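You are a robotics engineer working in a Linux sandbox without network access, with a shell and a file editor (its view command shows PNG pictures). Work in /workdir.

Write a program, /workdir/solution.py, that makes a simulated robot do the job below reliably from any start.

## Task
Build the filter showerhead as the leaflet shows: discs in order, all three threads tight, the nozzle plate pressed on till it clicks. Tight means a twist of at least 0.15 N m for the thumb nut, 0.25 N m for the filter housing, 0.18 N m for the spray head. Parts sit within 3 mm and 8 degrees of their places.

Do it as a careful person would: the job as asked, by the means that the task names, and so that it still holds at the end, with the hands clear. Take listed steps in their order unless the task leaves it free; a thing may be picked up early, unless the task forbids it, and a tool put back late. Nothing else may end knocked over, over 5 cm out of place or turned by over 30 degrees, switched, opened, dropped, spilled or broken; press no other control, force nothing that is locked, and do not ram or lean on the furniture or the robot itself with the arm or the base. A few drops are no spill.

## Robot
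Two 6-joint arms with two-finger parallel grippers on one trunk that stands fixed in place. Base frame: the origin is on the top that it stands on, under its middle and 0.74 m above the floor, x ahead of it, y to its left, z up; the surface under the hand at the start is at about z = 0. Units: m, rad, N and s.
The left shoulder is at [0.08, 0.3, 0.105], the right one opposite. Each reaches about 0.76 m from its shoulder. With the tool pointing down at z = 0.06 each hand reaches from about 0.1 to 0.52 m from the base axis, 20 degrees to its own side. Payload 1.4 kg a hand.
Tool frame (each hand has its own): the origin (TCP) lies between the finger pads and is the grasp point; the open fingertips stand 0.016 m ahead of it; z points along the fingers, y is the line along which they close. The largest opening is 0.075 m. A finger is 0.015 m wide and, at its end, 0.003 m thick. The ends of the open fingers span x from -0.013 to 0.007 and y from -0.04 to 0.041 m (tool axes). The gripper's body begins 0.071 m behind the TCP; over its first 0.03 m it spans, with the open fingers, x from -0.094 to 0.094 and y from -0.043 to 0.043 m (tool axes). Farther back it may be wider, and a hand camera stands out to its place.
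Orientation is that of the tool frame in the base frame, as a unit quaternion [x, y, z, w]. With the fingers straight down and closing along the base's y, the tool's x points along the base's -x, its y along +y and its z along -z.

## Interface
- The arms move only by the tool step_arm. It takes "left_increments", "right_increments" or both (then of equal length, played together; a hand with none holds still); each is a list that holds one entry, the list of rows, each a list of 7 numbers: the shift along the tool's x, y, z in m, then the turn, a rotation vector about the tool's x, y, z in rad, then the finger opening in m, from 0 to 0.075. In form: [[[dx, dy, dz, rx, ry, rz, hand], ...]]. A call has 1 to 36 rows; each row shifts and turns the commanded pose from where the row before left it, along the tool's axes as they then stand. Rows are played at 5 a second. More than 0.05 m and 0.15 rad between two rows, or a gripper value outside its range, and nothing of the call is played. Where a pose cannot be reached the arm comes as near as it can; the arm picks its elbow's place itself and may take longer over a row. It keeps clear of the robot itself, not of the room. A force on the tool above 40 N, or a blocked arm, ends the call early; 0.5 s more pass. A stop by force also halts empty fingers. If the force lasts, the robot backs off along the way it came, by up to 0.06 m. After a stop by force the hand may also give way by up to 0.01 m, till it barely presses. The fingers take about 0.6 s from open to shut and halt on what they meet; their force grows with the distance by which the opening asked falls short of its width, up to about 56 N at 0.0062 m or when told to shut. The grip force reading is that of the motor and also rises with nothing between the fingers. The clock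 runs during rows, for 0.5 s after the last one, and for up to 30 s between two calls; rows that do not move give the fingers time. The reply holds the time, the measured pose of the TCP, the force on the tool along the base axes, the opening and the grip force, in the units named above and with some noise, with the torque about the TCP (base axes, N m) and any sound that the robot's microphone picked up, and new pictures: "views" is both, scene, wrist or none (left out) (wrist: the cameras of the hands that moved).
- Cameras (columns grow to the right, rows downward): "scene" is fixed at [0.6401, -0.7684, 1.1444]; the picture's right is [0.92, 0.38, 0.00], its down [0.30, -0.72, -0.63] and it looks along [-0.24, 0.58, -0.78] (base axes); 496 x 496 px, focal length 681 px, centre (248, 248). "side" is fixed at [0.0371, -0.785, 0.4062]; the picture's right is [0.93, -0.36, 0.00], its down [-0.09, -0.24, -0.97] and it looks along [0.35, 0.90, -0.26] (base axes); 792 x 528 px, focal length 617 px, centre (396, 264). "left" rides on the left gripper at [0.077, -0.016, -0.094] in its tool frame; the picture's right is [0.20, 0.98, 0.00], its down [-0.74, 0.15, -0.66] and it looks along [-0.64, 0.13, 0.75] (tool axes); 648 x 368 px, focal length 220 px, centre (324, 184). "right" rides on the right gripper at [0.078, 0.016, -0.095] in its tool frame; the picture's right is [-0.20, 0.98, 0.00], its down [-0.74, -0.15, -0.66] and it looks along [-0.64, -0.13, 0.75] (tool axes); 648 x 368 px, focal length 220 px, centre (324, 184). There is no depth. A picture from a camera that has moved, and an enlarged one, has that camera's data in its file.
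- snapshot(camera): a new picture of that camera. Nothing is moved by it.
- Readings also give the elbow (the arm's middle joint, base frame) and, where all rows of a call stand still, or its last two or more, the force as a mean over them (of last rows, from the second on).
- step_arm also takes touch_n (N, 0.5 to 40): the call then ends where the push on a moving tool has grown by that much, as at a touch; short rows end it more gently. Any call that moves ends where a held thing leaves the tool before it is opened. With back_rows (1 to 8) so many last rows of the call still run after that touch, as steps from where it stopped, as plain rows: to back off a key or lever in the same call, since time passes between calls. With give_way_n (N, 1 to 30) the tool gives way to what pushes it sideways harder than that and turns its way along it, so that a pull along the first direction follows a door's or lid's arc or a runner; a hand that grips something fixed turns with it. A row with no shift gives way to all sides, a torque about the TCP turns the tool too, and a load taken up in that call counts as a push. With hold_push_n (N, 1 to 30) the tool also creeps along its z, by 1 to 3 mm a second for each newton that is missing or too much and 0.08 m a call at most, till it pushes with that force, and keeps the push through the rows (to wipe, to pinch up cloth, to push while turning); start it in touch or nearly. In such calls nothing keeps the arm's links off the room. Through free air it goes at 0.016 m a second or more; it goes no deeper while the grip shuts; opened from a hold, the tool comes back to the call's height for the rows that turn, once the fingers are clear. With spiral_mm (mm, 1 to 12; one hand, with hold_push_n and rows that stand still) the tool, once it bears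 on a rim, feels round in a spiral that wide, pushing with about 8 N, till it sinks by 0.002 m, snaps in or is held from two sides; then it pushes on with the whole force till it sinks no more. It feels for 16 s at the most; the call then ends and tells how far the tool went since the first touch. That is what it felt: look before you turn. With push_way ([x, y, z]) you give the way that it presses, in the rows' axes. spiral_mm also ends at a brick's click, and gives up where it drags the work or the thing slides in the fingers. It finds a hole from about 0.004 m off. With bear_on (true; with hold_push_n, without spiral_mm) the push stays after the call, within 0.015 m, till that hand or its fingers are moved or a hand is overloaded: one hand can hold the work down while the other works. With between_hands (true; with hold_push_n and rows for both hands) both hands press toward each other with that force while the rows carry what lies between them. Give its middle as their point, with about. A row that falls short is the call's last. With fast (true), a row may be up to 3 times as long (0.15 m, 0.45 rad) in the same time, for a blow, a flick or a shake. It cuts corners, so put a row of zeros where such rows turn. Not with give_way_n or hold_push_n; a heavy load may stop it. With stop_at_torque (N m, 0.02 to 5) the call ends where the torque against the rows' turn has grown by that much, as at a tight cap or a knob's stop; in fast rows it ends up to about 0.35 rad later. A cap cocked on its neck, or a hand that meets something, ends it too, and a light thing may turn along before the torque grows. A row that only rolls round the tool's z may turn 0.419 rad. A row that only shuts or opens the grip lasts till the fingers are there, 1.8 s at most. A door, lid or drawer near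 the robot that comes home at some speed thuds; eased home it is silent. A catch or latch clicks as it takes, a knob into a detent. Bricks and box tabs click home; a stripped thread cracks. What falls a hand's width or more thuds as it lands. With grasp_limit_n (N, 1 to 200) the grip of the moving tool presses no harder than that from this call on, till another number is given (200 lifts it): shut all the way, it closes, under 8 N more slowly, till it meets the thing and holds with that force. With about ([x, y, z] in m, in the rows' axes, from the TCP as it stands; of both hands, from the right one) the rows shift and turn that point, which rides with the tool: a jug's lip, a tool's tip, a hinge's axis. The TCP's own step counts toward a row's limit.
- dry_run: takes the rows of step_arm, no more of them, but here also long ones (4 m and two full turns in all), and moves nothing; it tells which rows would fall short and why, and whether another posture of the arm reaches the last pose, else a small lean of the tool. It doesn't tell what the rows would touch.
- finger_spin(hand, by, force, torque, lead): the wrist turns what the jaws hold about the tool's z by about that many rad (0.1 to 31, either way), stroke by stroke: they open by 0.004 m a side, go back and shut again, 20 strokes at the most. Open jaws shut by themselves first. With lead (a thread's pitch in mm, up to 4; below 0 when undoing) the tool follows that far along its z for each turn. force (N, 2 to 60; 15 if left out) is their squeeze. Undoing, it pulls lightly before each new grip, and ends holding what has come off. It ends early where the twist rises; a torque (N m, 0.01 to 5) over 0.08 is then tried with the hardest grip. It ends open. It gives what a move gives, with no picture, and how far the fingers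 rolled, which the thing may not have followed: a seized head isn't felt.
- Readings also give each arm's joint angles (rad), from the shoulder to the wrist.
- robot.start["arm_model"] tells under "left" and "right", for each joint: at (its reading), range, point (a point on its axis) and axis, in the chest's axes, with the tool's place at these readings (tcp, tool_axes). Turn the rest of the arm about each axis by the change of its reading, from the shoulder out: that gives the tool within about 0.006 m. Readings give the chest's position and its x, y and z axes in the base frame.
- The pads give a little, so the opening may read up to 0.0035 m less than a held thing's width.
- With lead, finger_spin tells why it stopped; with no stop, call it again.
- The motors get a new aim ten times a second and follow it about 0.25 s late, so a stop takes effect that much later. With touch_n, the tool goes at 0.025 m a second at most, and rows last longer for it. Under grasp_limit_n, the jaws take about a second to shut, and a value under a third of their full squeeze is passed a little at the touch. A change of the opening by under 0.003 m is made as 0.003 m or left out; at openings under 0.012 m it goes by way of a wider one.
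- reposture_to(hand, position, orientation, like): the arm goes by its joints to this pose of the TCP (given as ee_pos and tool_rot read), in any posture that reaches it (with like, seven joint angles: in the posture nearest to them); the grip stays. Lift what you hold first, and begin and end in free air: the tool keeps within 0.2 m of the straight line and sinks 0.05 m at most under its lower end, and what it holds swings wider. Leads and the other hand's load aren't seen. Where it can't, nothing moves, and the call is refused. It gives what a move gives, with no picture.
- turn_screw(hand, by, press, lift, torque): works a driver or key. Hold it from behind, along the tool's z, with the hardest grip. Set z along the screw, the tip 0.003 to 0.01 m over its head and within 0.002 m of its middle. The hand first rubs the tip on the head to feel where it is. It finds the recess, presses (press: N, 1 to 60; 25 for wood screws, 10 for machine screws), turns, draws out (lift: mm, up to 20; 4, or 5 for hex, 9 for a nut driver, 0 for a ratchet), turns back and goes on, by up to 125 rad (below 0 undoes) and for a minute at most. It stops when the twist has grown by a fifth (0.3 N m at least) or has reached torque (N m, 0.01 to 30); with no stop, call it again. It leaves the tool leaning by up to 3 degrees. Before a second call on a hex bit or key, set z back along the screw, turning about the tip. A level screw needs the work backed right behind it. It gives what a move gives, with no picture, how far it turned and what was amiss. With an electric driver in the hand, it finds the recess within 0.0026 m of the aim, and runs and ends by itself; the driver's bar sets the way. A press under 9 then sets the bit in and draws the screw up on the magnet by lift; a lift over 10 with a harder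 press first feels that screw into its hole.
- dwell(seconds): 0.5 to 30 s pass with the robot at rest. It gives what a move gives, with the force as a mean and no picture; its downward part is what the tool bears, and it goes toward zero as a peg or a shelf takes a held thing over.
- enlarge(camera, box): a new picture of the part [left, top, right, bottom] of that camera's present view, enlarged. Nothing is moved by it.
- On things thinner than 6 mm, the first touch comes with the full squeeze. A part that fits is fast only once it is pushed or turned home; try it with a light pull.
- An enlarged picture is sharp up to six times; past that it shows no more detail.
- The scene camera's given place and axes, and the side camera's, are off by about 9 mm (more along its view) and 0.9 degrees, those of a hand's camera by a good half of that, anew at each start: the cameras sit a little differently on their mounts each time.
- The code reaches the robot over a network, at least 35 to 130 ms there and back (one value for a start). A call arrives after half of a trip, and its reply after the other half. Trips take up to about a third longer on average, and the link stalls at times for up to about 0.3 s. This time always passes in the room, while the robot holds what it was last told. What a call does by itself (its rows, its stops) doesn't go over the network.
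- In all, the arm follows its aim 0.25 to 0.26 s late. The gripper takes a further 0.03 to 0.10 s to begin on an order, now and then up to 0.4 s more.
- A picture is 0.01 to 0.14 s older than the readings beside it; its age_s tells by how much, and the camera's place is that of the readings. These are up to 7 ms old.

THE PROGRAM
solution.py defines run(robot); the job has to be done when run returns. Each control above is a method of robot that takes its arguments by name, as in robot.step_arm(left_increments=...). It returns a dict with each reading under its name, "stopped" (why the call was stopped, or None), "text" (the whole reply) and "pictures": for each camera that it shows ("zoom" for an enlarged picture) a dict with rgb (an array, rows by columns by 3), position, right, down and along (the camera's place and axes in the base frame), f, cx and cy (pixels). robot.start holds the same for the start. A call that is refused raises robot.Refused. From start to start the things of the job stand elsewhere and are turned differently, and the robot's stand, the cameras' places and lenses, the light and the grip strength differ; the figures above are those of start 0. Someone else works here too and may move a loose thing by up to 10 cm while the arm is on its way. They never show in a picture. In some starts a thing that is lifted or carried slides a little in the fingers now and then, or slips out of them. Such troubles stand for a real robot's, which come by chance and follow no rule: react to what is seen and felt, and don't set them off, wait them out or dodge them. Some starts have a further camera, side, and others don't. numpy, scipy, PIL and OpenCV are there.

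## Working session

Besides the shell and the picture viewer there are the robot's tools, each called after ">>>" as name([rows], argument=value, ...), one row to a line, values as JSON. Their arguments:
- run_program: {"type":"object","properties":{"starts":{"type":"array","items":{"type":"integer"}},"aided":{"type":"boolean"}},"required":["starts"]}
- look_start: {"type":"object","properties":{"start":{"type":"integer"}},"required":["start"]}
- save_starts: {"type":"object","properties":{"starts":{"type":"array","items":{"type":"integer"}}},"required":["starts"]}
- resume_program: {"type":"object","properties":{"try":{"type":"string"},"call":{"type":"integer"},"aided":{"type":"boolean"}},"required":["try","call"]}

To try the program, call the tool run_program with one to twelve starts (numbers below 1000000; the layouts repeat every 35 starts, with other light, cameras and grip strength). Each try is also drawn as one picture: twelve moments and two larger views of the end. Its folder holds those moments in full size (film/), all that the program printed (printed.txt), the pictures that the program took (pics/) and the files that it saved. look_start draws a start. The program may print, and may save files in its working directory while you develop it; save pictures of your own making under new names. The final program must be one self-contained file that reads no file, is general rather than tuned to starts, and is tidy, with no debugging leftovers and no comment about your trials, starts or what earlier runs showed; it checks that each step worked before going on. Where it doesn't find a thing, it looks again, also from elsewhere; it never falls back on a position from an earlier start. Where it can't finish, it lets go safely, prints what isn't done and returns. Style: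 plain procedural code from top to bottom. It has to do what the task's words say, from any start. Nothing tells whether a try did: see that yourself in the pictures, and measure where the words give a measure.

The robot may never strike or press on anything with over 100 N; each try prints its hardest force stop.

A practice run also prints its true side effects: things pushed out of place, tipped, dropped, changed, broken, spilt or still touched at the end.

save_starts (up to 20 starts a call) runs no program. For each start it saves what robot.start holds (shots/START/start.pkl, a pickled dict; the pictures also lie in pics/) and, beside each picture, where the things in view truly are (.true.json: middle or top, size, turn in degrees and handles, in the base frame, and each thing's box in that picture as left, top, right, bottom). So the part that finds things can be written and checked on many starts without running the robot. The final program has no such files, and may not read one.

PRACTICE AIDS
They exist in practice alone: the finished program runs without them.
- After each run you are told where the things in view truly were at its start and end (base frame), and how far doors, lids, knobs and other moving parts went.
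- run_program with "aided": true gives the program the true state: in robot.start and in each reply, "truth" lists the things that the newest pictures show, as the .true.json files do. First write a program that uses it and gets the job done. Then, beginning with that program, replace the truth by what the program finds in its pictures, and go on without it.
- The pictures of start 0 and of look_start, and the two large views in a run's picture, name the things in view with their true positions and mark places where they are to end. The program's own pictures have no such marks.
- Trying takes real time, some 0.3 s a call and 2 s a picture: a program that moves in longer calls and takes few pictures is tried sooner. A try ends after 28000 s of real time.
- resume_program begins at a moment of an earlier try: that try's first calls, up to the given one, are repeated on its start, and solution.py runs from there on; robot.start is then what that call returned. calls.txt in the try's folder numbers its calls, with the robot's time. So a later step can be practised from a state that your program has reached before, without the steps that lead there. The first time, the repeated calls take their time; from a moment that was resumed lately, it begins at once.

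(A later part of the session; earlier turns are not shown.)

>>> run_program(starts=[1330,1333,1338,1342,1347,1350])

```text
start 1330: the program ran to its end; ended at 2334 s after 1470 calls; force stops 0; side effects: none; picture: runs/109_start1330/film.png
truly, at the start (base frame, m): housing seal middle [0.332, -0.222, 0.019], turned -85.0 degrees; mesh screen middle [0.548, -0.107, 0.004], turned 136.0 degrees; copper filter disc middle [0.422, 0.104, 0.007], turned -140.0 degrees; calcium filter disc middle [0.309, 0.22, 0.007], turned 124.0 degrees; carbon filter disc middle [0.504, 0.269, 0.007], turned 155.0 degrees; clay filter disc middle [0.542, 0.103, 0.007], turned 165.0 degrees; zeolite filter disc middle [0.411, 0.199, 0.007], turned 30.0 degrees; mesh screen middle [0.247, 0.054, 0.004], turned -2.0 degrees; flow limiter middle [0.33, -0.131, 0.01], turned 85.0 degrees; rubber washer middle [0.34, -0.28, 0.02], turned -90.0 degrees; thumb nut middle [0.33, 0.102, 0.007], turned -65.0 degrees; filter housing middle [0.605, -0.172, 0.029], turned 79.0 degrees; spray head middle [0.299, -0.025, 0.031], turned 76.0 degrees; nozzle plate middle [0.427, -0.155, 0.007], turned -76.0 degrees; leaflet middle [0.715, 0.176, 0.133], turned -90.0 degrees
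truly, at the end (base frame, m): housing seal middle [0.409, -0.051, 0.063], turned -97.0 degrees; mesh screen middle [0.41, -0.049, 0.151], turned 149.0 degrees; copper filter disc middle [0.41, -0.051, 0.088], turned -161.0 degrees; calcium filter disc middle [0.409, -0.05, 0.101], turned 93.0 degrees; carbon filter disc middle [0.41, -0.051, 0.114], turned 107.0 degrees; clay filter disc middle [0.41, -0.05, 0.127], turned 136.0 degrees; zeolite filter disc middle [0.41, -0.05, 0.14], turned -5.0 degrees; mesh screen middle [0.41, -0.05, 0.078], turned 4.0 degrees; flow limiter middle [0.41, -0.05, 0.195], turned 93.0 degrees; rubber washer middle [0.41, -0.05, 0.199], turned -55.0 degrees; thumb nut middle [0.41, -0.05, 0.161], turned -52.0 degrees; filter housing middle [0.41, -0.05, 0.131], turned 144.0 degrees; spray head middle [0.41, -0.05, 0.214], turned 59.0 degrees; nozzle plate middle [0.41, -0.05, 0.243], turned -123.0 degrees
The nozzle plate does not sit in its place yet.
The nozzle plate does not sit in its place yet.
The nozzle plate does not sit in its place yet.
The nozzle plate does not sit in its place yet.
The nozzle plate does not sit in its place yet.
The nozzle plate does not sit in its place yet.
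The nozzle plate does not sit in its place yet.
Stopped: the nozzle plate could not be fitted. Not done: nozzle plate.

start 1333: the program ran to its end; ended at 2505 s after 1413 calls; force stops 0; side effects: none; picture: runs/109_start1333/film.png
truly, at the start (base frame, m): housing seal middle [0.265, 0.067, 0.02], turned -135.0 degrees; mesh screen middle [0.555, 0.459, 0.004], turned -16.0 degrees; copper filter disc middle [0.74, 0.249, 0.007], turned -42.0 degrees; calcium filter disc middle [0.394, 0.397, 0.007], turned -140.0 degrees; carbon filter disc middle [0.605, 0.135, 0.007], turned -70.0 degrees; clay filter disc middle [0.524, 0.27, 0.007], turned -133.0 degrees; zeolite filter disc middle [0.3, 0.194, 0.007], turned 58.0 degrees; mesh screen middle [0.641, 0.248, 0.004], turned -117.0 degrees; flow limiter middle [0.267, -0.111, 0.01], turned 127.0 degrees; rubber washer middle [0.217, 0.02, 0.019], turned -132.0 degrees; thumb nut middle [0.652, 0.366, 0.007], turned 66.0 degrees; filter housing middle [0.161, -0.137, 0.029], turned -101.0 degrees; spray head middle [0.409, 0.28, 0.031], turned -140.0 degrees; nozzle plate middle [0.335, -0.009, 0.007], turned 178.0 degrees; masking tape middle [0.262, -0.488, 0.013], turned -140.0 degrees
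truly, at the end (base frame, m): housing seal middle [0.432, 0.134, 0.063], turned -115.0 degrees; mesh screen middle [0.432, 0.134, 0.151], turned -63.0 degrees; copper filter disc middle [0.432, 0.134, 0.089], turned -68.0 degrees; calcium filter disc middle [0.432, 0.134, 0.101], turned 175.0 degrees; carbon filter disc middle [0.432, 0.134, 0.114], turned -64.0 degrees; clay filter disc middle [0.432, 0.134, 0.127], turned 178.0 degrees; zeolite filter disc middle [0.432, 0.134, 0.14], turned 50.0 degrees; mesh screen middle [0.432, 0.134, 0.078], turned -148.0 degrees; flow limiter middle [0.432, 0.135, 0.195], turned 165.0 degrees; rubber washer middle [0.431, 0.135, 0.198], turned -79.0 degrees; thumb nut middle [0.431, 0.134, 0.161], turned 33.0 degrees; filter housing middle [0.431, 0.134, 0.131], turned -33.0 degrees; spray head middle [0.431, 0.134, 0.214], turned 179.0 degrees; nozzle plate middle [0.431, 0.134, 0.243], turned -122.0 degrees; masking tape middle [0.262, -0.488, 0.013], turned -140.0 degrees
The washer does not sit in its place yet.
A mishap: the right arm was stopped on its way.

start 1338: the program ran to its end; ended at 2354 s after 1408 calls; force stops 0; side effects: none; picture: runs/109_start1338/film.png
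truly, at the start (base frame, m): housing seal middle [0.221, 0.032, 0.02], turned -135.0 degrees; mesh screen middle [0.55, 0.181, 0.004], turned 110.0 degrees; copper filter disc middle [0.509, 0.107, 0.007], turned -24.0 degrees; calcium filter disc middle [0.291, 0.366, 0.007], turned -157.0 degrees; carbon filter disc middle [0.328, -0.007, 0.007], turned -65.0 degrees; clay filter disc middle [0.48, 0.224, 0.007], turned -45.0 degrees; zeolite filter disc middle [0.443, 0.005, 0.007], turned -59.0 degrees; mesh screen middle [0.658, 0.23, 0.004], turned 46.0 degrees; flow limiter middle [0.078, -0.013, 0.01], turned -9.0 degrees; rubber washer middle [0.178, -0.005, 0.016], turned -140.0 degrees; thumb nut middle [0.574, 0.45, 0.007], turned 56.0 degrees; filter housing middle [0.193, -0.145, 0.029], turned 7.0 degrees; spray head middle [0.397, -0.23, 0.031], turned -95.0 degrees; nozzle plate middle [0.534, -0.094, 0.007], turned 2.0 degrees; masking tape middle [0.226, -0.523, 0.013], turned -140.0 degrees; leaflet middle [0.752, 0.089, 0.133], turned -134.0 degrees
truly, at the end (base frame, m): housing seal middle [0.396, 0.098, 0.063], turned 135.0 degrees; mesh screen middle [0.396, 0.099, 0.151], turned 75.0 degrees; copper filter disc middle [0.396, 0.1, 0.088], turned 33.0 degrees; calcium filter disc middle [0.397, 0.099, 0.101], turned 164.0 degrees; carbon filter disc middle [0.396, 0.099, 0.114], turned -125.0 degrees; clay filter disc middle [0.396, 0.099, 0.127], turned -74.0 degrees; zeolite filter disc middle [0.396, 0.099, 0.14], turned -68.0 degrees; mesh screen middle [0.397, 0.099, 0.078], turned 25.0 degrees; flow limiter middle [0.396, 0.099, 0.195], turned 177.0 degrees; rubber washer middle [0.396, 0.098, 0.198], turned -109.0 degrees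; thumb nut middle [0.396, 0.099, 0.161], turned -11.0 degrees; filter housing middle [0.396, 0.099, 0.131], turned -126.0 degrees; spray head middle [0.396, 0.099, 0.214], turned -76.0 degrees; nozzle plate middle [0.396, 0.099, 0.243], turned 9.0 degrees; masking tape middle [0.226, -0.523, 0.013], turned -140.0 degrees

start 1342: the program ran to its end; ended at 2112 s after 1278 calls; force stops 0; side effects: none; picture: runs/109_start1342/film.png
truly, at the start (base frame, m): housing seal middle [0.34, -0.115, 0.02], turned -90.0 degrees; mesh screen middle [0.521, 0.092, 0.004], turned -18.0 degrees; copper filter disc middle [0.138, 0.213, 0.007], turned 61.0 degrees; calcium filter disc middle [0.438, 0.18, 0.007], turned 12.0 degrees; carbon filter disc middle [0.42, 0.383, 0.007], turned -74.0 degrees; clay filter disc middle [0.451, 0.295, 0.007], turned -50.0 degrees; zeolite filter disc middle [0.268, 0.113, 0.007], turned 27.0 degrees; mesh screen middle [0.321, 0.198, 0.004], turned 146.0 degrees; flow limiter middle [0.278, -0.048, 0.01], turned 109.0 degrees; rubber washer middle [0.336, -0.18, 0.016], turned -81.0 degrees; thumb nut middle [0.497, 0.0, 0.007], turned 4.0 degrees; filter housing middle [0.552, -0.131, 0.029], turned -96.0 degrees; spray head middle [0.337, -0.039, 0.031], turned 94.0 degrees; nozzle plate middle [0.436, -0.273, 0.007], turned -140.0 degrees; leaflet middle [0.661, 0.375, 0.133], turned -85.0 degrees; masking tape middle [0.73, -0.51, 0.013], turned -95.0 degrees
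truly, at the end (base frame, m): housing seal middle [0.41, 0.049, 0.063], turned -152.0 degrees; mesh screen middle [0.411, 0.05, 0.151], turned -37.0 degrees; copper filter disc middle [0.409, 0.05, 0.088], turned 29.0 degrees; calcium filter disc middle [0.41, 0.049, 0.101], turned -11.0 degrees; carbon filter disc middle [0.41, 0.049, 0.114], turned -127.0 degrees; clay filter disc middle [0.41, 0.05, 0.127], turned -92.0 degrees; zeolite filter disc middle [0.411, 0.05, 0.14], turned 26.0 degrees; mesh screen middle [0.411, 0.05, 0.078], turned 138.0 degrees; flow limiter middle [0.41, 0.05, 0.195], turned 75.0 degrees; rubber washer middle [0.41, 0.05, 0.199], turned 30.0 degrees; thumb nut middle [0.41, 0.05, 0.161], turned 57.0 degrees; filter housing middle [0.41, 0.05, 0.131], turned 155.0 degrees; spray head middle [0.41, 0.05, 0.214], turned 81.0 degrees; nozzle plate middle [0.41, 0.05, 0.243], turned -110.0 degrees; leaflet middle [0.661, 0.375, 0.133], turned -85.0 degrees

start 1347: the program ran to its end; ended at 2343 s after 1452 calls; force stops 0; side effects: none; picture: runs/109_start1347/film.png
truly, at the start (base frame, m): housing seal middle [0.34, -0.215, 0.02], turned -90.0 degrees; mesh screen middle [0.511, 0.171, 0.004], turned 130.0 degrees; copper filter disc middle [0.511, 0.045, 0.007], turned -20.0 degrees; calcium filter disc middle [0.263, 0.111, 0.007], turned 51.0 degrees; carbon filter disc middle [0.513, -0.033, 0.007], turned 51.0 degrees; clay filter disc middle [0.391, 0.17, 0.007], turned -76.0 degrees; zeolite filter disc middle [0.458, 0.268, 0.007], turned -1.0 degrees; mesh screen middle [0.211, 0.324, 0.004], turned -85.0 degrees; flow limiter middle [0.459, -0.363, 0.01], turned -134.0 degrees; rubber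 washer middle [0.352, -0.28, 0.016], turned -95.0 degrees; thumb nut middle [0.416, 0.059, 0.007], turned -62.0 degrees; filter housing middle [0.551, -0.188, 0.029], turned 170.0 degrees; spray head middle [0.273, -0.013, 0.031], turned -75.0 degrees; nozzle plate middle [0.223, -0.393, 0.007], turned 36.0 degrees; leaflet middle [0.713, 0.202, 0.133], turned -89.0 degrees
truly, at the end (base frame, m): housing seal middle [0.41, -0.05, 0.063], turned -54.0 degrees; mesh screen middle [0.411, -0.05, 0.078], turned 119.0 degrees; copper filter disc middle [0.41, -0.049, 0.088], turned 5.0 degrees; calcium filter disc middle [0.41, -0.049, 0.101], turned 33.0 degrees; carbon filter disc middle [0.41, -0.049, 0.114], turned 104.0 degrees; clay filter disc middle [0.411, -0.05, 0.127], turned -120.0 degrees; zeolite filter disc middle [0.41, -0.05, 0.14], turned -54.0 degrees; mesh screen middle [0.41, -0.051, 0.151], turned 153.0 degrees; flow limiter middle [0.41, -0.05, 0.195], turned -84.0 degrees; rubber washer middle [0.41, -0.05, 0.199], turned -127.0 degrees; thumb nut middle [0.41, -0.05, 0.161], turned -74.0 degrees; filter housing middle [0.41, -0.05, 0.131], turned 129.0 degrees; spray head middle [0.41, -0.05, 0.214], turned -76.0 degrees; nozzle plate middle [0.41, -0.05, 0.243], turned 162.0 degrees
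The washer does not sit in its place yet.

start 1350: the program ran to its end; ended at 2113 s after 1338 calls; force stops 0; side effects: none; picture: runs/109_start1350/film.png
truly, at the start (base frame, m): housing seal middle [0.34, -0.215, 0.02], turned -90.0 degrees; mesh screen middle [0.508, 0.066, 0.004], turned 161.0 degrees; copper filter disc middle [0.478, 0.172, 0.007], turned 124.0 degrees; calcium filter disc middle [0.419, 0.343, 0.007], turned 155.0 degrees; carbon filter disc middle [0.27, -0.051, 0.007], turned 85.0 degrees; clay filter disc middle [0.177, -0.003, 0.007], turned 30.0 degrees; zeolite filter disc middle [0.524, 0.245, 0.007], turned 6.0 degrees; mesh screen middle [0.525, -0.083, 0.004], turned 160.0 degrees; flow limiter middle [0.323, -0.033, 0.01], turned 84.0 degrees; rubber washer middle [0.34, -0.276, 0.016], turned -94.0 degrees; thumb nut middle [0.349, 0.224, 0.007], turned 51.0 degrees; filter housing middle [0.542, -0.355, 0.029], turned 5.0 degrees; spray head middle [0.233, -0.327, 0.031], turned -155.0 degrees; nozzle plate middle [0.65, -0.147, 0.007], turned -84.0 degrees; leaflet middle [0.699, 0.148, 0.133], turned -93.0 degrees
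truly, at the end (base frame, m): housing seal middle [0.41, -0.051, 0.063], turned -52.0 degrees; mesh screen middle [0.411, -0.05, 0.078], turned 180.0 degrees; copper filter disc middle [0.411, -0.05, 0.088], turned 137.0 degrees; calcium filter disc middle [0.411, -0.05, 0.101], turned 61.0 degrees; carbon filter disc middle [0.41, -0.049, 0.114], turned 36.0 degrees; clay filter disc middle [0.411, -0.05, 0.127], turned 28.0 degrees; zeolite filter disc middle [0.411, -0.05, 0.14], turned -92.0 degrees; mesh screen middle [0.41, -0.05, 0.151], turned 163.0 degrees; flow limiter middle [0.41, -0.05, 0.195], turned 52.0 degrees; rubber washer middle [0.41, -0.05, 0.198], turned -142.0 degrees; thumb nut middle [0.41, -0.05, 0.161], turned -49.0 degrees; filter housing middle [0.41, -0.05, 0.131], turned 137.0 degrees; spray head middle [0.41, -0.05, 0.214], turned -81.0 degrees; nozzle plate middle [0.41, -0.05, 0.243], turned -48.0 degrees
```

```bash
cd /workdir && ls runs/109_start1330 && grep -n -i "click\|snap\|sound" runs/109_start1330/calls.txt | head; tail -150 runs/109_start1330/calls.txt | cut -c1-200 | head -60; grep -n "click\|snap\|heard" solution.py
```

```text
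calls.txt
film
film.png
pics
printed.txt
solution.py
4:4 7.6 s snapshot
6:6 10.4 s snapshot
8:8 12.6 s snapshot
10:10 14.8 s snapshot
12:12 17.9 s snapshot
14:14 21.4 s snapshot
16:16 25.7 s snapshot
18:18 30.0 s snapshot
21:21 37.7 s snapshot
23:23 40.6 s snapshot
1321 2136.1 s reposture_to
1322 2137.5 s step_arm
1323 2140.7 s step_arm
1324 2143.2 s step_arm
1325 2143.3 s enlarge
1326 2145.8 s step_arm
1327 2148.8 s step_arm
1328 2148.9 s enlarge
1329 2151.9 s step_arm
1330 2152.9 s step_arm
1331 2156.1 s step_arm
1332 2157.9 s step_arm
1333 2158.7 s step_arm
1334 2159.4 s step_arm
1335 2160.2 s step_arm
1336 2161.0 s step_arm
1337 2161.8 s step_arm
1338 2162.6 s step_arm
1339 2163.4 s step_arm
1340 2164.2 s step_arm
1341 2164.9 s step_arm
1342 2165.7 s step_arm
1343 2166.5 s step_arm
1344 2167.3 s step_arm
1345 2168.1 s step_arm
1346 2169.5 s step_arm
1347 2170.9 s step_arm
1348 2172.2 s step_arm
1349 2173.6 s step_arm
1350 2175.0 s step_arm
1351 2176.4 s step_arm
1352 2177.8 s step_arm
1353 2179.2 s step_arm
1354 2180.6 s step_arm
1355 2181.9 s step_arm
1356 2183.8 s step_arm
1357 2184.6 s reposture_to
1358 2185.4 s reposture_to
1359 2186.8 s step_arm
1360 2190.0 s step_arm
1361 2192.5 s step_arm
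1362 2192.6 s enlarge
1363 2195.2 s step_arm
1364 2198.2 s step_arm
1365 2198.2 s enlarge
1366 2201.2 s step_arm
1367 2202.2 s step_arm
1368 2205.4 s step_arm
1369 2207.0 s step_arm
1370 2207.8 s step_arm
1371 2208.6 s step_arm
1372 2209.5 s step_arm
1373 2210.3 s step_arm
1374 2211.1 s step_arm
1375 2211.8 s step_arm
1376 2212.6 s step_arm
1377 2213.4 s step_arm
1378 2214.2 s step_arm
1379 2215.0 s step_arm
1380 2215.8 s step_arm
501:def snapshot(hand):
502:    return view_of(hand, command("snapshot", camera=hand)["pictures"][hand])
1149:            views.append(snapshot(hand))
1221:                views += [snapshot(hand)] + ([close_up(hand, tower_at(height), radius)] if radius else [])
1914:    """Pushes down toward a posture ever harder, up to a force or a snap, and eases off; tells whether a snap was heard."""
1915:    heard, push = False, 0
1916:    while push < force and not heard:
1918:            return "heard:" in state["reply"]["text"]
1919:        heard, push = "heard:" in state["reply"]["text"], push + 3
1921:    return heard
2042:    """Presses on the middle of the plate with the shut fingertips; tells whether it clicked."""
2046:    clicked = bear_down(hand, joints(hand), 36)
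2048:    return clicked
```

```bash
cd /workdir && cat src/k_fit.py src/l_run.py
```

```text
# ---------------------------------------------------------------- putting a part on the tower

def watch_tower(hand, height, heading):
    """Sets a hand's camera to see the tower across a heading; tells whether it got there."""
    swing = (heading - bearing(hand, tower_at(0))) % np.pi - np.pi / 2
    return look_at(hand, tower_at(height), 0.7, 0.25, swing, 0, [post(tower_at(0), 0.085, 0.4)])


def tower_view(hand, thing):
    """A close-up of a part at the tower, with the camera placed by the tower itself; None if that is not made out."""
    view, tower = close_up(hand, thing["p"] - 0.005 * UP, 0.045), dict(things["stand"], play=(0.003, 0.0005, 0.01))
    if refine([tower], [view], (6, 3, 1.5, 0.7))[0] < 0.2:
        return None
    if thing["name"] in RINGS:
        view = filtered(view, RINGS[thing["name"]][0])
    back, height = rot(np.cross(tower["axis"], UP)), thing["p"][2]
    state["askew", hand] = tower["p"] + height * tower["axis"] - tower_at(height)
    return dict(view, p=tower_at(0) + back @ (view["p"] - tower["p"]), R=back @ view["R"], tower=things["stand"])


def seen_on_tower(guesses, hands, reach, least=0.25):
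    """A part at the tower as the hands' cameras show it; None if they show it near none of the guesses."""
    weights, places = [], []
    for hand in hands:
        view = tower_view(hand, guesses[0])
        part, sure = best_fit([dict(guess, play=(reach / 2000, reach / 2000, 0.1)) for guess in guesses],
                              [view], reach) if view else (None, 0)
        if view: trace("tower", view, [things["stand"], part], f"{hand} {sure:.2f} {np.round((part['p'] - tower_at(0)) * 1000, 1)} {np.round(np.degrees(part['axis'])[:2], 1)} {np.round(state['askew', hand] * 1000, 1)}", [things["stand"], guesses[0]])  # dev
        if sure > least:
            side = unit(np.cross(UP, part["p"] - view["p"]))
            weights.append(sure ** 2 * (np.outer(side, side) + 0.03 * np.eye(3)))
            places.append(weights[-1] @ np.array([part["p"], part["axis"]]).T)
            guesses, reach, least = [part] + guesses, min(reach, 5), max(least, 0.5 * sure)
    if not weights:
        return None
    p, axis = np.linalg.solve(sum(weights), sum(places)).T
    return dict(guesses[0], p=p, axis=unit(axis))


def swivelled(hand, angle):
    """The held part as it would be had it turned between the fingertips."""
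    thing, (p, axes) = in_hand(hand), pose(hand)
    tips, turned = p + axes @ CORNER, rot(angle * axes[:, 1])
    return dict(thing, p=tips + turned @ (thing["p"] - tips), axis=turned @ thing["axis"])


def axis_for(part):
    """The axis with which a part is put on: upright, but a ring may keep a slight lean."""
    return part["axis"] if part["name"] in RINGS and norm(part["axis"][:2]) < 0.25 else UP


def align(hand, hands, goal):
    """Measures how the part sits in the fingers and brings it upright to the goal over the tower."""
    for reach in (10, 4, 4, 4):
        if not holding(hand, held["name"]):
            raise Trouble(f"the {held['name']} is no longer in the fingers")
        part = seen_on_tower([swivelled(hand, angle) for angle in (0, 0.2, -0.2, 0.4, -0.4)], hands, reach)
        if part is None:
            raise Trouble(f"the {held['name']} is not seen in the fingers")
        say("  off", np.round((part["p"] - goal) * 1000, 1), np.round(np.degrees(part["axis"][:2]), 1))  # dev
        keep_in_hand(hand, part)
        axis = axis_for(part)
        settle(hand, *carry_pose(hand, goal, axis=axis), 0.0007, 4)
        if norm((part["p"] - goal)[:2]) < 0.002 and norm(part["axis"] - axis) < 0.05:
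            return


def lower(hand, name):
    """Lets the held part down to where it lands, feeling to and fro while it is held up; tells whether it got there.

    A ring only goes as far as the fingertips stay clear of the tower."""
    entry, lands, axis = PARTS[name]["entry"], PARTS[name]["lands"], axis_for(in_hand(hand))
    p, axes = carry_pose(hand, tower_at(max(entry - 0.006, lands - 0.002)), axis=axis)
    if name in RINGS:
        sink(hand, p + max(entry + 0.001 * (name == "seal") - (p + axes @ CORNER)[2], 0) * UP, axes, 0.015)
        say("  sunk", np.round((in_hand(hand)["p"] - tower_at(0)) * 1000, 1), status(hand))  # dev
        return True
    for offset in [np.zeros(3), *hoop(1.3, 0, 6)[[0, 3, 1, 4, 2, 5]]]:
        sink(hand, p + offset, axes, 0.015)
        say("  sunk", np.round((in_hand(hand)["p"] - tower_at(0)) * 1000, 1), status(hand))  # dev
        if in_hand(hand)["p"][2] < max(entry - 0.003, lands + 0.001):
            if lands < entry - 0.007:
                sink(hand, *carry_pose(hand, tower_at(lands - 0.002) + offset / 2), 0.008)
                say("  landed", np.round((in_hand(hand)["p"] - tower_at(0)) * 1000, 1), status(hand))  # dev
            return in_hand(hand)["p"][2] < lands + 0.003 + 0.3 * max(entry - lands, 0)
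    return False


def rise(hand, height):
    p, axes = pose(hand)
    glide(hand, p + height * UP, axes, 0.008)


def put_on(name):
    """Fetches a part and lets it go on the tower; the hand that holds the seal by its wall leans away from the rod."""
    hand, tilt = fetch(name)
    heading, over = best_at_tower(hand, name, tilt)[1], max(PARTS[name]["entry"] + 0.008, PARTS[name]["lands"] + 0.002)
    p, axes = carry_pose(hand, tower_at(0), tool_axes(heading, tilt), turn(2, heading) @ turn(0, -0.1 * (name == "seal")) @ UP)
    travel(hand, joints_for(hand, p + clear_height(name) * UP, axes))
    hands = [hand, OTHER[hand]] if watch_tower(OTHER[hand], over, heading) else [hand]
    glide(hand, p + (over + 0.002) * UP, axes, 0.006)
    settle(hand, p + over * UP, axes, 0.001, 3)
    for _ in range(3):
        align(hand, hands, tower_at(over))
        if lower(hand, name):
            break
        rise(hand, over - in_hand(hand)["p"][2])
    else:
        raise Trouble(f"the {name} does not go on")
    let_go(hand)
    note(dict(things[name], p=tower_at(PARTS[name]["lands"]), axis=UP))
    rise(hand, clear_height(name) - PARTS[name]["lands"])
    return hands


# ---------------------------------------------------------------- driving a part home

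def tips_height(hand):
    p, axes = pose(hand)
    return (p + axes @ CORNER)[2]


def tips_over(name, tilt, gap, wish=None):
    """Brings the handiest pair of fingertips over the tower, along a wished heading; gives the hand, heading and pose for height 0."""
    axes = tool_axes(HEADINGS, tilt)
    p = tower_at(0) - axes @ CORNER
    costs = {hand: heading_costs(hand, name, p, axes, gap) + (0 if wish is None else 4 * np.sin(HEADINGS - wish) ** 2) for hand in SIDE}
    hand = min(SIDE, key=lambda hand: costs[hand].min())
    k = costs[hand].argmin()
    if np.isinf(costs[hand][k]):
        raise Trouble(f"neither hand can press on the {name}")
    travel(OTHER[hand], REST)
    fingers(hand, gap)
    travel(hand, joints_for(hand, p[k] + (clear_height(name) + 0.01) * UP, axes[k]))
    return hand, HEADINGS[k], p[k], axes[k]


def bear_down(hand, goal, force):
    """Pushes down toward a posture ever harder, up to a force or a snap, and eases off; tells whether a snap was heard."""
    heard, push = False, 0
    while push < force and not heard:
        if not follow(hand, [goal] * 3, 1, push + np.array([1, 2, 3])):
            return "heard:" in state["reply"]["text"]
        heard, push = "heard:" in state["reply"]["text"], push + 3
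        state["zs"] = state.get("zs", [])[:push // 3 - 1] + [round(float(tips_height(hand)) * 1000, 1)]  # dev
    say("  pushed", push, state["zs"], status(hand))  # dev
    follow(hand, [joints(hand)] * (push // 3 + 1), 1, np.arange(push, -1, -3))
    return heard


def ring_by_colour(view, name):
    """The pose of a ring's middle at the tower that covers most of its colour in a view, and the share of it that shows that colour.

    Patches of that colour that are too wide for the ring belong to the backdrop and count neither way."""
    inner, (outer, height), seat, top = KINDS[name][1][0, 0], size_of(name), PARTS[name]["seat"], tower_at(PARTS[name]["entry"])
    far, fine = norm(top - view["p"]), np.sqrt(outer) / 140
    cell = int(view["f"] * fine / far) + 1
    grid = pixel_grid(view, cell)
    paint = cv2.blur(painted(view, RINGS[name][0]), (cell, cell))[grid[..., 1], grid[..., 0]] / 200
    brush = cv2.getStructuringElement(cv2.MORPH_ELLIPSE, (int(outer * view["f"] / far / cell) | 1,) * 2)
    backdrop = cv2.morphologyEx((paint[..., 0] >= 0.3 * paint[..., 1]).astype(np.uint8), cv2.MORPH_OPEN, brush)
    like, seen = (paint * (1 - backdrop[..., None])).reshape(-1, 2).T
    ways, depth, eye = rays(view, grid).reshape(-1, 3), np.full(like.shape, far), view["p"] - tower_at(0)
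    for step in outer / 2 ** np.arange(6):
        depth += step * (1 - 2 * hidden(things["stand"]["shape"], eye + depth[:, None] * ways, eye))
    body = np.vstack([hoop(1000 * r, 500 * z, int(7 * outer / fine)) for r in np.linspace(inner + fine / 2, outer - fine / 2, 4)
                      for z in np.linspace(fine - height, height - fine, int(height / fine) + 1)])

    def covered(poses):
        points = poses[:, None, :3] + body @ np.swapaxes(tipped(poses), 1, 2)
        cells = np.clip(project(view, points) // cell, 0, np.array(grid.shape[1::-1]) - 1).astype(int) @ [1, grid.shape[1]]
        cover = np.zeros((len(poses), len(like) + 1))
        np.put_along_axis(cover, np.where(norm(points - view["p"]) < depth[cells], cells, -1), 1, 1)
        buried = (points[..., 2] < top[2]) & (norm((points - top)[..., :2]) < np.where(points[..., 2] < seat, outer, inner - 0.001))
        return cover[:, :-1], buried.mean(1)

    def score(poses):
        parts = map(covered, np.array_split(poses, len(poses) // 100))
        return np.concatenate([cover @ (like - 0.35 * seen) * fine ** 2 / (4 * outer * height) - buried for cover, buried in parts])

    starts = [[*(tower_at(z + height / 2) + 0.7 * outer * norm(lean) * lean), *np.cross(UP, lean)]
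              for tilt in range(0, 1000, 130) for lean in hoop(tilt, 0, 1 + tilt // 30) for z in np.linspace(seat, top[2], 6)]
    best = improve(score, np.array(starts), [0.07 * outer, 0.07 * outer, 0.0015, 0.1, 0.1, 0], 300)[0]
    cover = covered(best[None])[0][0]
    return best, cover @ like / (cover @ seen + 5)


def ring_on_tower(hand, name):
    """A ring as a hand's camera shows it on the tower, and how far its highest side is over its seat; None if it is not there."""
    view = tower_view(hand, dict(things[name], p=tower_at(PARTS[name]["entry"])))
    middle, sure = ring_by_colour(view, name) if view else (None, 0)
    if view and sure < 0.55: trace("ring", view, [things["stand"]], f"{sure:.2f}")  # dev
    if sure < 0.55:
        return None
    axis, (outer, height) = tipped(middle)[:, 2], size_of(name)
    ring = dict(things[name], p=middle[:3] - axis * height / 2, axis=axis, play=(0.001, 0.001, 0.03))
    refine([ring], [view], (1.5, 1, 0.7))
    trace("ring", view, [things["stand"], ring], f"{hand[0]} {np.degrees(heading_of(hand)):.0f} {sure:.2f} high {(ring['p'][2] + outer * norm(ring['axis'][:2]) - PARTS[name]['seat']) * 1000:.1f} {np.round((ring['p'] - tower_at(0))[:2] * 1000, 1)} {np.round(np.degrees(ring['axis'])[:2])}")  # dev
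    return dict(ring, high=ring["p"][2] + outer * norm(ring["axis"][:2]) - PARTS[name]["seat"])


def hover(hand, name, p, axes):
    """Holds the fingertips over a ring on the tower, and gives the ring as it is seen from there."""
    settle(hand, p + (PARTS[name]["entry"] + 0.008 + size_of(name)[0] / 2) * UP, axes, 0.0007, 3)
    return ring_on_tower(hand, name)


def high_edge(ring, axes):
    """The way along the closing line to a ring's high side, and how far out that way and how high its inner top edge lies there."""
    out = axes[:, 1] * (1 if ring["axis"] @ axes[:, 1] < 0 else -1)
    edge = ring["p"] + size_of(ring["name"])[1] * ring["axis"] + ring["shape"][0, 0] * unit(out - (out @ ring["axis"]) * ring["axis"])
    return out, (edge - tower_at(0)) @ out, edge[2]


def hook(hand, ring, p, axes):
    """Reaches into a ring that hangs on the tower's top with one fingertip, and draws its high side out over the edge."""
    name, (out, far, high) = ring["name"], high_edge(ring, axes)
    level, half = PARTS[name]["entry"] + 0.001, RINGS[name][1] / 2
    start = max(far - 0.004 - (high - level) / 2, 0.0065 if name == "seal" else -0.01)
    settle(hand, p + (start - half) * out + (high + 0.009) * UP, axes, 0.0007, 3)
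    sink(hand, p + (start - half) * out + level * UP, axes, 0.02)
    for far in np.pad(steps(start, ring["shape"][0, 0] - 0.0025, 0.002), (0, 3), "edge"):
        send(hand, rows_to(hand, aim[hand][0] + np.clip(far - half - (pose(hand)[0] - p) @ out, 0, 0.002) * out, aim[hand][1]))
    say("  hooked", round(start * 1000, 1), round(((pose(hand)[0] - p) @ out + half) * 1000, 1), round(tips_height(hand) * 1000, 1), status(hand))  # dev
    glide(hand, pose(hand)[0] - 0.003 * out, axes)


def push_home(hand, ring, p, axes, force, shift):
    """Pushes a ring down with a fingertip on each side, and tells whether they got past the tower's top.

    Where its high side leans in over that top, they shift to meet it. In the end they open, so that nothing stays wedged between them."""
    name, (out, far, high) = ring["name"], high_edge(ring, axes)
    entry, top = PARTS[name]["entry"], PARTS[name]["seat"] + size_of(name)[1]
    p = p - (shift + np.clip(1.5 * (ring["shape"][0, 0] - far), 0, 0.0025) * (high > entry)) * out
    settle(hand, p + (max(high, entry) + 0.003) * UP, axes, 0.0004, 3)
    sink(hand, p + (top - 0.001) * UP, axes, 0.03)
    say("  combed", round(tips_height(hand) * 1000, 1), "far", round(far * 1000, 1), "top", round(high * 1000, 1), "shift", round(shift, 4), np.round((pose(hand)[0] - p) @ np.c_[turn(2, heading_of(hand))[:, 0], out] * 1000, 1))  # dev
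    bear_down(hand, joints_for(hand, p + top * UP, axes), force)
    past = tips_height(hand) < entry - 0.003
    fingers(hand, opening[hand] + 0.007, step=0.0031)
    return past


def comb(name):
    """Works a ring down, each time at its highest side; tells whether it is then seen in its seat."""
    (_, gap, force), depth = RINGS[name], PARTS[name]["entry"] - PARTS[name]["seat"]
    overhang = 2 * KINDS[name][1][0, 0] - size_of(name)[0] + 0.0002
    wish, shift, idle, unseen, home = None, 0, 0, 0, False
    for count in range(14):
        hand, heading, p, axes = tips_over(name, np.radians(50), gap, wish)
        ring = hover(hand, name, p, axes)
        if ring and (count or norm(ring["axis"][:2]) < 1.1 * abs(ring["axis"] @ axes[:, 1]) + 0.03):
            middle, ahead, before = p + (state["askew", hand] @ axes[:, 1]) * axes[:, 1], turn(2, heading)[:, 0], ring["high"]
            if before > depth + 0.0015 + 0.003 * (idle % 2) or high_edge(ring, axes)[1] < overhang:
                hook(hand, ring, middle, axes)
            else:
                middle = middle - (0.001 + np.clip(0.06 * ring["axis"] @ ahead, -0.003, 0.003)) * ahead
                shift += 0.001 if push_home(hand, ring, middle, axes, force + 3 * (idle > 1), shift) else -0.0012
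            ring = hover(hand, name, p, axes)
            idle = (idle + 1) * (ring is not None and ring["high"] > before - 0.001)
            shift *= idle > 0 and -0.004 < shift < 0.0025
        rise(hand, clear_height(name) - tips_height(hand))
        unseen, wish = (unseen + 1) * (ring is None), heading + 1.2
        if ring and norm(ring["axis"][:2]) > 0.03:
            wish = np.arctan2(ring["axis"][1], ring["axis"][0]) + np.pi / 2
        home = ring is not None and ring["high"] < min(0.001 + 0.0005 * count, 0.003)
        if home or unseen > 2:
            break
    return home


def press(name):
    """Presses on the middle of the plate with the shut fingertips; tells whether it clicked."""
    hand, _, p, axes = tips_over(name, np.radians(40), 0.0)
    top = PARTS[name]["lands"] + size_of(name)[1]
    sink(hand, p + (top - 0.002) * UP, axes)
    clicked = bear_down(hand, joints(hand), 36)
    rise(hand, 0.03)
    return clicked


def twist(hand):
    """The clockwise twist that a hand puts on the tower."""
    return reading(hand, "moment")[2] + np.cross(pose(hand)[0] - tower_at(0), reading(hand, "ft_force"))[2]


def heading_of(hand):
    return np.arctan2(*pose(hand)[1][1::-1, 2])


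def widest_stroke(name):
    """The hand and tilt that turn a part farthest at one go, the heading at which to come down, and the stroke's first and last."""
    strokes = []
    for hand in SIDE:
        for rank, tilt in enumerate(PARTS[name]["tilts"]):
            cost, heading = best_at_tower(hand, name, tilt)
            turns = np.radians(np.arange(-120, 121, 5))
            p, axes = hold_pose(name, tower_at(PARTS[name]["seat"]), UP, heading + turns, tilt)
            free = awkwardness(hand, p[:, None], axes[:, None], around_tower(name), gap_for(name)) < 3
            ends = np.r_[turns[~free | (slack(joints_for(hand, p, axes)) < 0.08)], turns[[0, -1]]]
            first, last = ends[ends >= 0].min() - 0.17, ends[ends <= 0].max() + 0.09
            strokes.append((cost + 0.1 * rank + last - first, hand, tilt, heading, heading + first, heading + last))
    if np.isinf(min(strokes)[0]):
        raise Trouble(f"neither hand can turn the {name}")
    return min(strokes)[1:]


def swing_round(hand, name, height, tilt, headings, **options):
    """Turns a hand about the tower through these headings; tells whether nothing stopped it."""
    return follow(hand, joints_for(hand, *hold_pose(name, tower_at(height), UP, np.array(headings), tilt)), **options)


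def tighten(hand, name, height, tilt, last, tight):
    """Turns a snug part on by small steps, at most to the last heading; tells whether it took this twist."""
    twists = [0, 0]
    for heading in steps(heading_of(hand), last, 0.015)[:30]:
        swing_round(hand, name, height, tilt, [heading], rest=2)
        twists.append(twist(hand))
        if np.mean(twists[-3:]) >= tight or (len(twists) > 13 and max(twists[-4:]) < 0.6 * tight):
            break
    say("  twists", np.round(twists[2:], 2))  # dev
    return np.mean(twists[-3:]) >= tight


def screw(name):
    """Runs a part down its thread stroke by stroke, pushing for the first turn, and tightens it; tells whether the twist was reached."""
    hand, tilt, middle, first, last = widest_stroke(name)
    say("  screw", hand, np.degrees([tilt, middle, first, last]).round())  # dev
    (asked, snug, gap, force), lands, heading, stops, done = THREADS[name], PARTS[name]["lands"], middle, 0, False
    height = np.clip(things[name]["p"][2], PARTS[name]["seat"], lands)
    travel(OTHER[hand], REST)
    fingers(hand, gap)
    travel(hand, joints_for(hand, *hold_pose(name, tower_at(clear_height(name)), UP, heading, tilt)))
    glide(hand, *hold_pose(name, tower_at(height + 0.002), UP, heading, tilt), 0.008)
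    for _ in range(int(60 / (first - last))):
        start, push = middle if stops % 2 else first, 1.5 * (height > lands - 1.2 * PITCH)
        swing_round(hand, name, height + 0.001, tilt, steps(heading, start, 0.13))
        settle(hand, *hold_pose(name, tower_at(height), UP, start, tilt), 0.001, 5)
        gripped = grip(hand, name, force)
        free = not gripped or swing_round(hand, name, height, tilt, steps(start, last, 0.08), push=push, stop_at_torque=snug)
        done = not free and tighten(hand, name, height, tilt, last, asked + max(0.15 - 0.01 * stops, 0.11))
        heading, stops = heading_of(hand), 0 if free else stops + 1
        say("  stroke", np.degrees(heading).round(), round(twist(hand), 2), round(height * 1000, 1), round((tips_height(hand) - PARTS[name]["tips"]) * 1000, 1), width(hand))  # dev
        height = max(PARTS[name]["seat"], height - PITCH * (start - heading) / (2 * np.pi))
        follow(hand, [joints(hand)] * 2)
        fingers(hand, gap if gripped else WIDE)
        if done or not gripped:
            break
    swing_round(hand, name, height + 0.002, tilt, steps(heading, middle, 0.13))
    rise(hand, clear_height(name) - height)
    return done


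# ---------------------------------------------------------------- the job

def on_tower(name):
    """Guesses for a part on the tower, from its seat upward; its foot is left out, as the part below shows the same rim."""
    low, high = PARTS[name]["seat"], PARTS[name]["lands" if name in THREADS else "entry"]
    heights = np.linspace(low, high, int((high - low) / 0.008) + 2)
    return [{**things[name], "p": tower_at(height), "axis": UP, "from": 0.002} for height in heights[:5]]


def look_on_tower(name):
    """The part as a look at the tower from the side shows it, or None."""
    for hand in SIDE:
        travel(hand, REST)
    for hand in sorted(SIDE, key=lambda hand: norm(tower_at(0) - foot(hand))):
        if watch_tower(hand, PARTS[name]["seat"], bearing(hand, tower_at(0)) + np.pi / 2):
            part = ring_on_tower(hand, name) if name in RINGS else seen_on_tower(on_tower(name), [hand], 6, 0.43)
            travel(hand, REST)
            if part is not None and part["p"][2] > PARTS[name]["seat"] - 0.003:
                return part
    return None


def seated(name, part):
    """Whether a part is seen upright in its seat; one camera tells its height better than its distance."""
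    if part is None:
        return False
    off = (part["p"] - tower_at(PARTS[name]["seat"])) * [0.5, 0.5, 1]
    return norm(off) < (0.004 if name == "housing" else 0.003) and norm(part["axis"][:2]) < 0.12


def drive_home(name, hands):
    """Pushes, screws or presses a part into its seat, as it needs; tells whether it sits there."""
    if name in RINGS:
        return comb(name)
    if name in THREADS or name == "nozzle plate":
        return (screw if name in THREADS else press)(name) and seated(name, look_on_tower(name))
    return seated(name, seen_on_tower(on_tower(name), hands[-1:], 6, 0.43)) or seated(name, look_on_tower(name))


def empty_hands():
    """Lays down what a hand still holds, and takes both hands away."""
    for hand in SIDE:
        if len(load[hand]) and ("gone" in held or not holding(hand, held["name"])):
            let_go(hand)
        elif len(load[hand]):
            off = in_hand(hand)["p"] - tower_at(clear_height(held["name"]))
            if norm(off[:2]) < 0.03 and off[2] < 0:
                rise(hand, -off[2])
            put_aside(hand)
    for hand in sorted(SIDE, key=lambda hand: norm(pose(hand)[0] - tower_at(0.15))):
        travel(hand, REST)


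def recover(name):
    """Frees the hands after a mishap and finds out where a part is; tells whether it is on the tower."""
    truth(name)  # dev
    for hand in SIDE:
        if len(load[hand]):
            note(dict(things[name], p=in_hand(hand)["p"] * [1, 1, 0]))
    empty_hands()
    part = norm((things[name]["p"] - tower_at(0))[:2]) < 0.05 and look_on_tower(name)
    if part:
        note(part)
    else:
        find_again(name, things[name]["p"])
    return bool(part)


def fit(name):
    """Puts a part on the tower and drives it home; after a mishap, it goes on from wherever the part then is."""
    for count in range(7):
        try:
            if drive_home(name, [] if count and recover(name) else put_on(name)):
                return
            print(f"The {name} does not sit in its place yet.")
        except Missing:
            raise
        except Trouble as trouble:
            print(f"A mishap: {trouble}.")
            say("TROUBLE", trouble)  # dev
    raise Trouble(f"the {name} could not be fitted")


def add_to_tower(name):
    seat = PARTS[name]["seat"]
    shape = KINDS[name][1] + [0, seat, 0]
    note(dict(things[name], p=tower_at(seat), axis=UP))
    things["stand"]["shape"] = np.vstack([things["stand"]["shape"], [0, shape[0, 1], 0], shape, [0, shape[-1, 1], 0]])
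    built.append(name)


def assemble():
    for name in PARTS:
        if name not in built:
            fit(name)
            add_to_tower(name)
            done_with(name)  # dev


def run(robot):
    begin(robot)
    try:
        survey()
        done_with("survey")  # dev
        assemble()
    except (Trouble, robot.Refused) as trouble:
        print(f"Stopped: {trouble}. Not done: {', '.join(name for name in PARTS if name not in built)}.")
        checkpoint("stopped")  # dev
    try:
        empty_hands()
    except (Trouble, robot.Refused) as trouble:
        print(f"The hands are not clear: {trouble}.")
```

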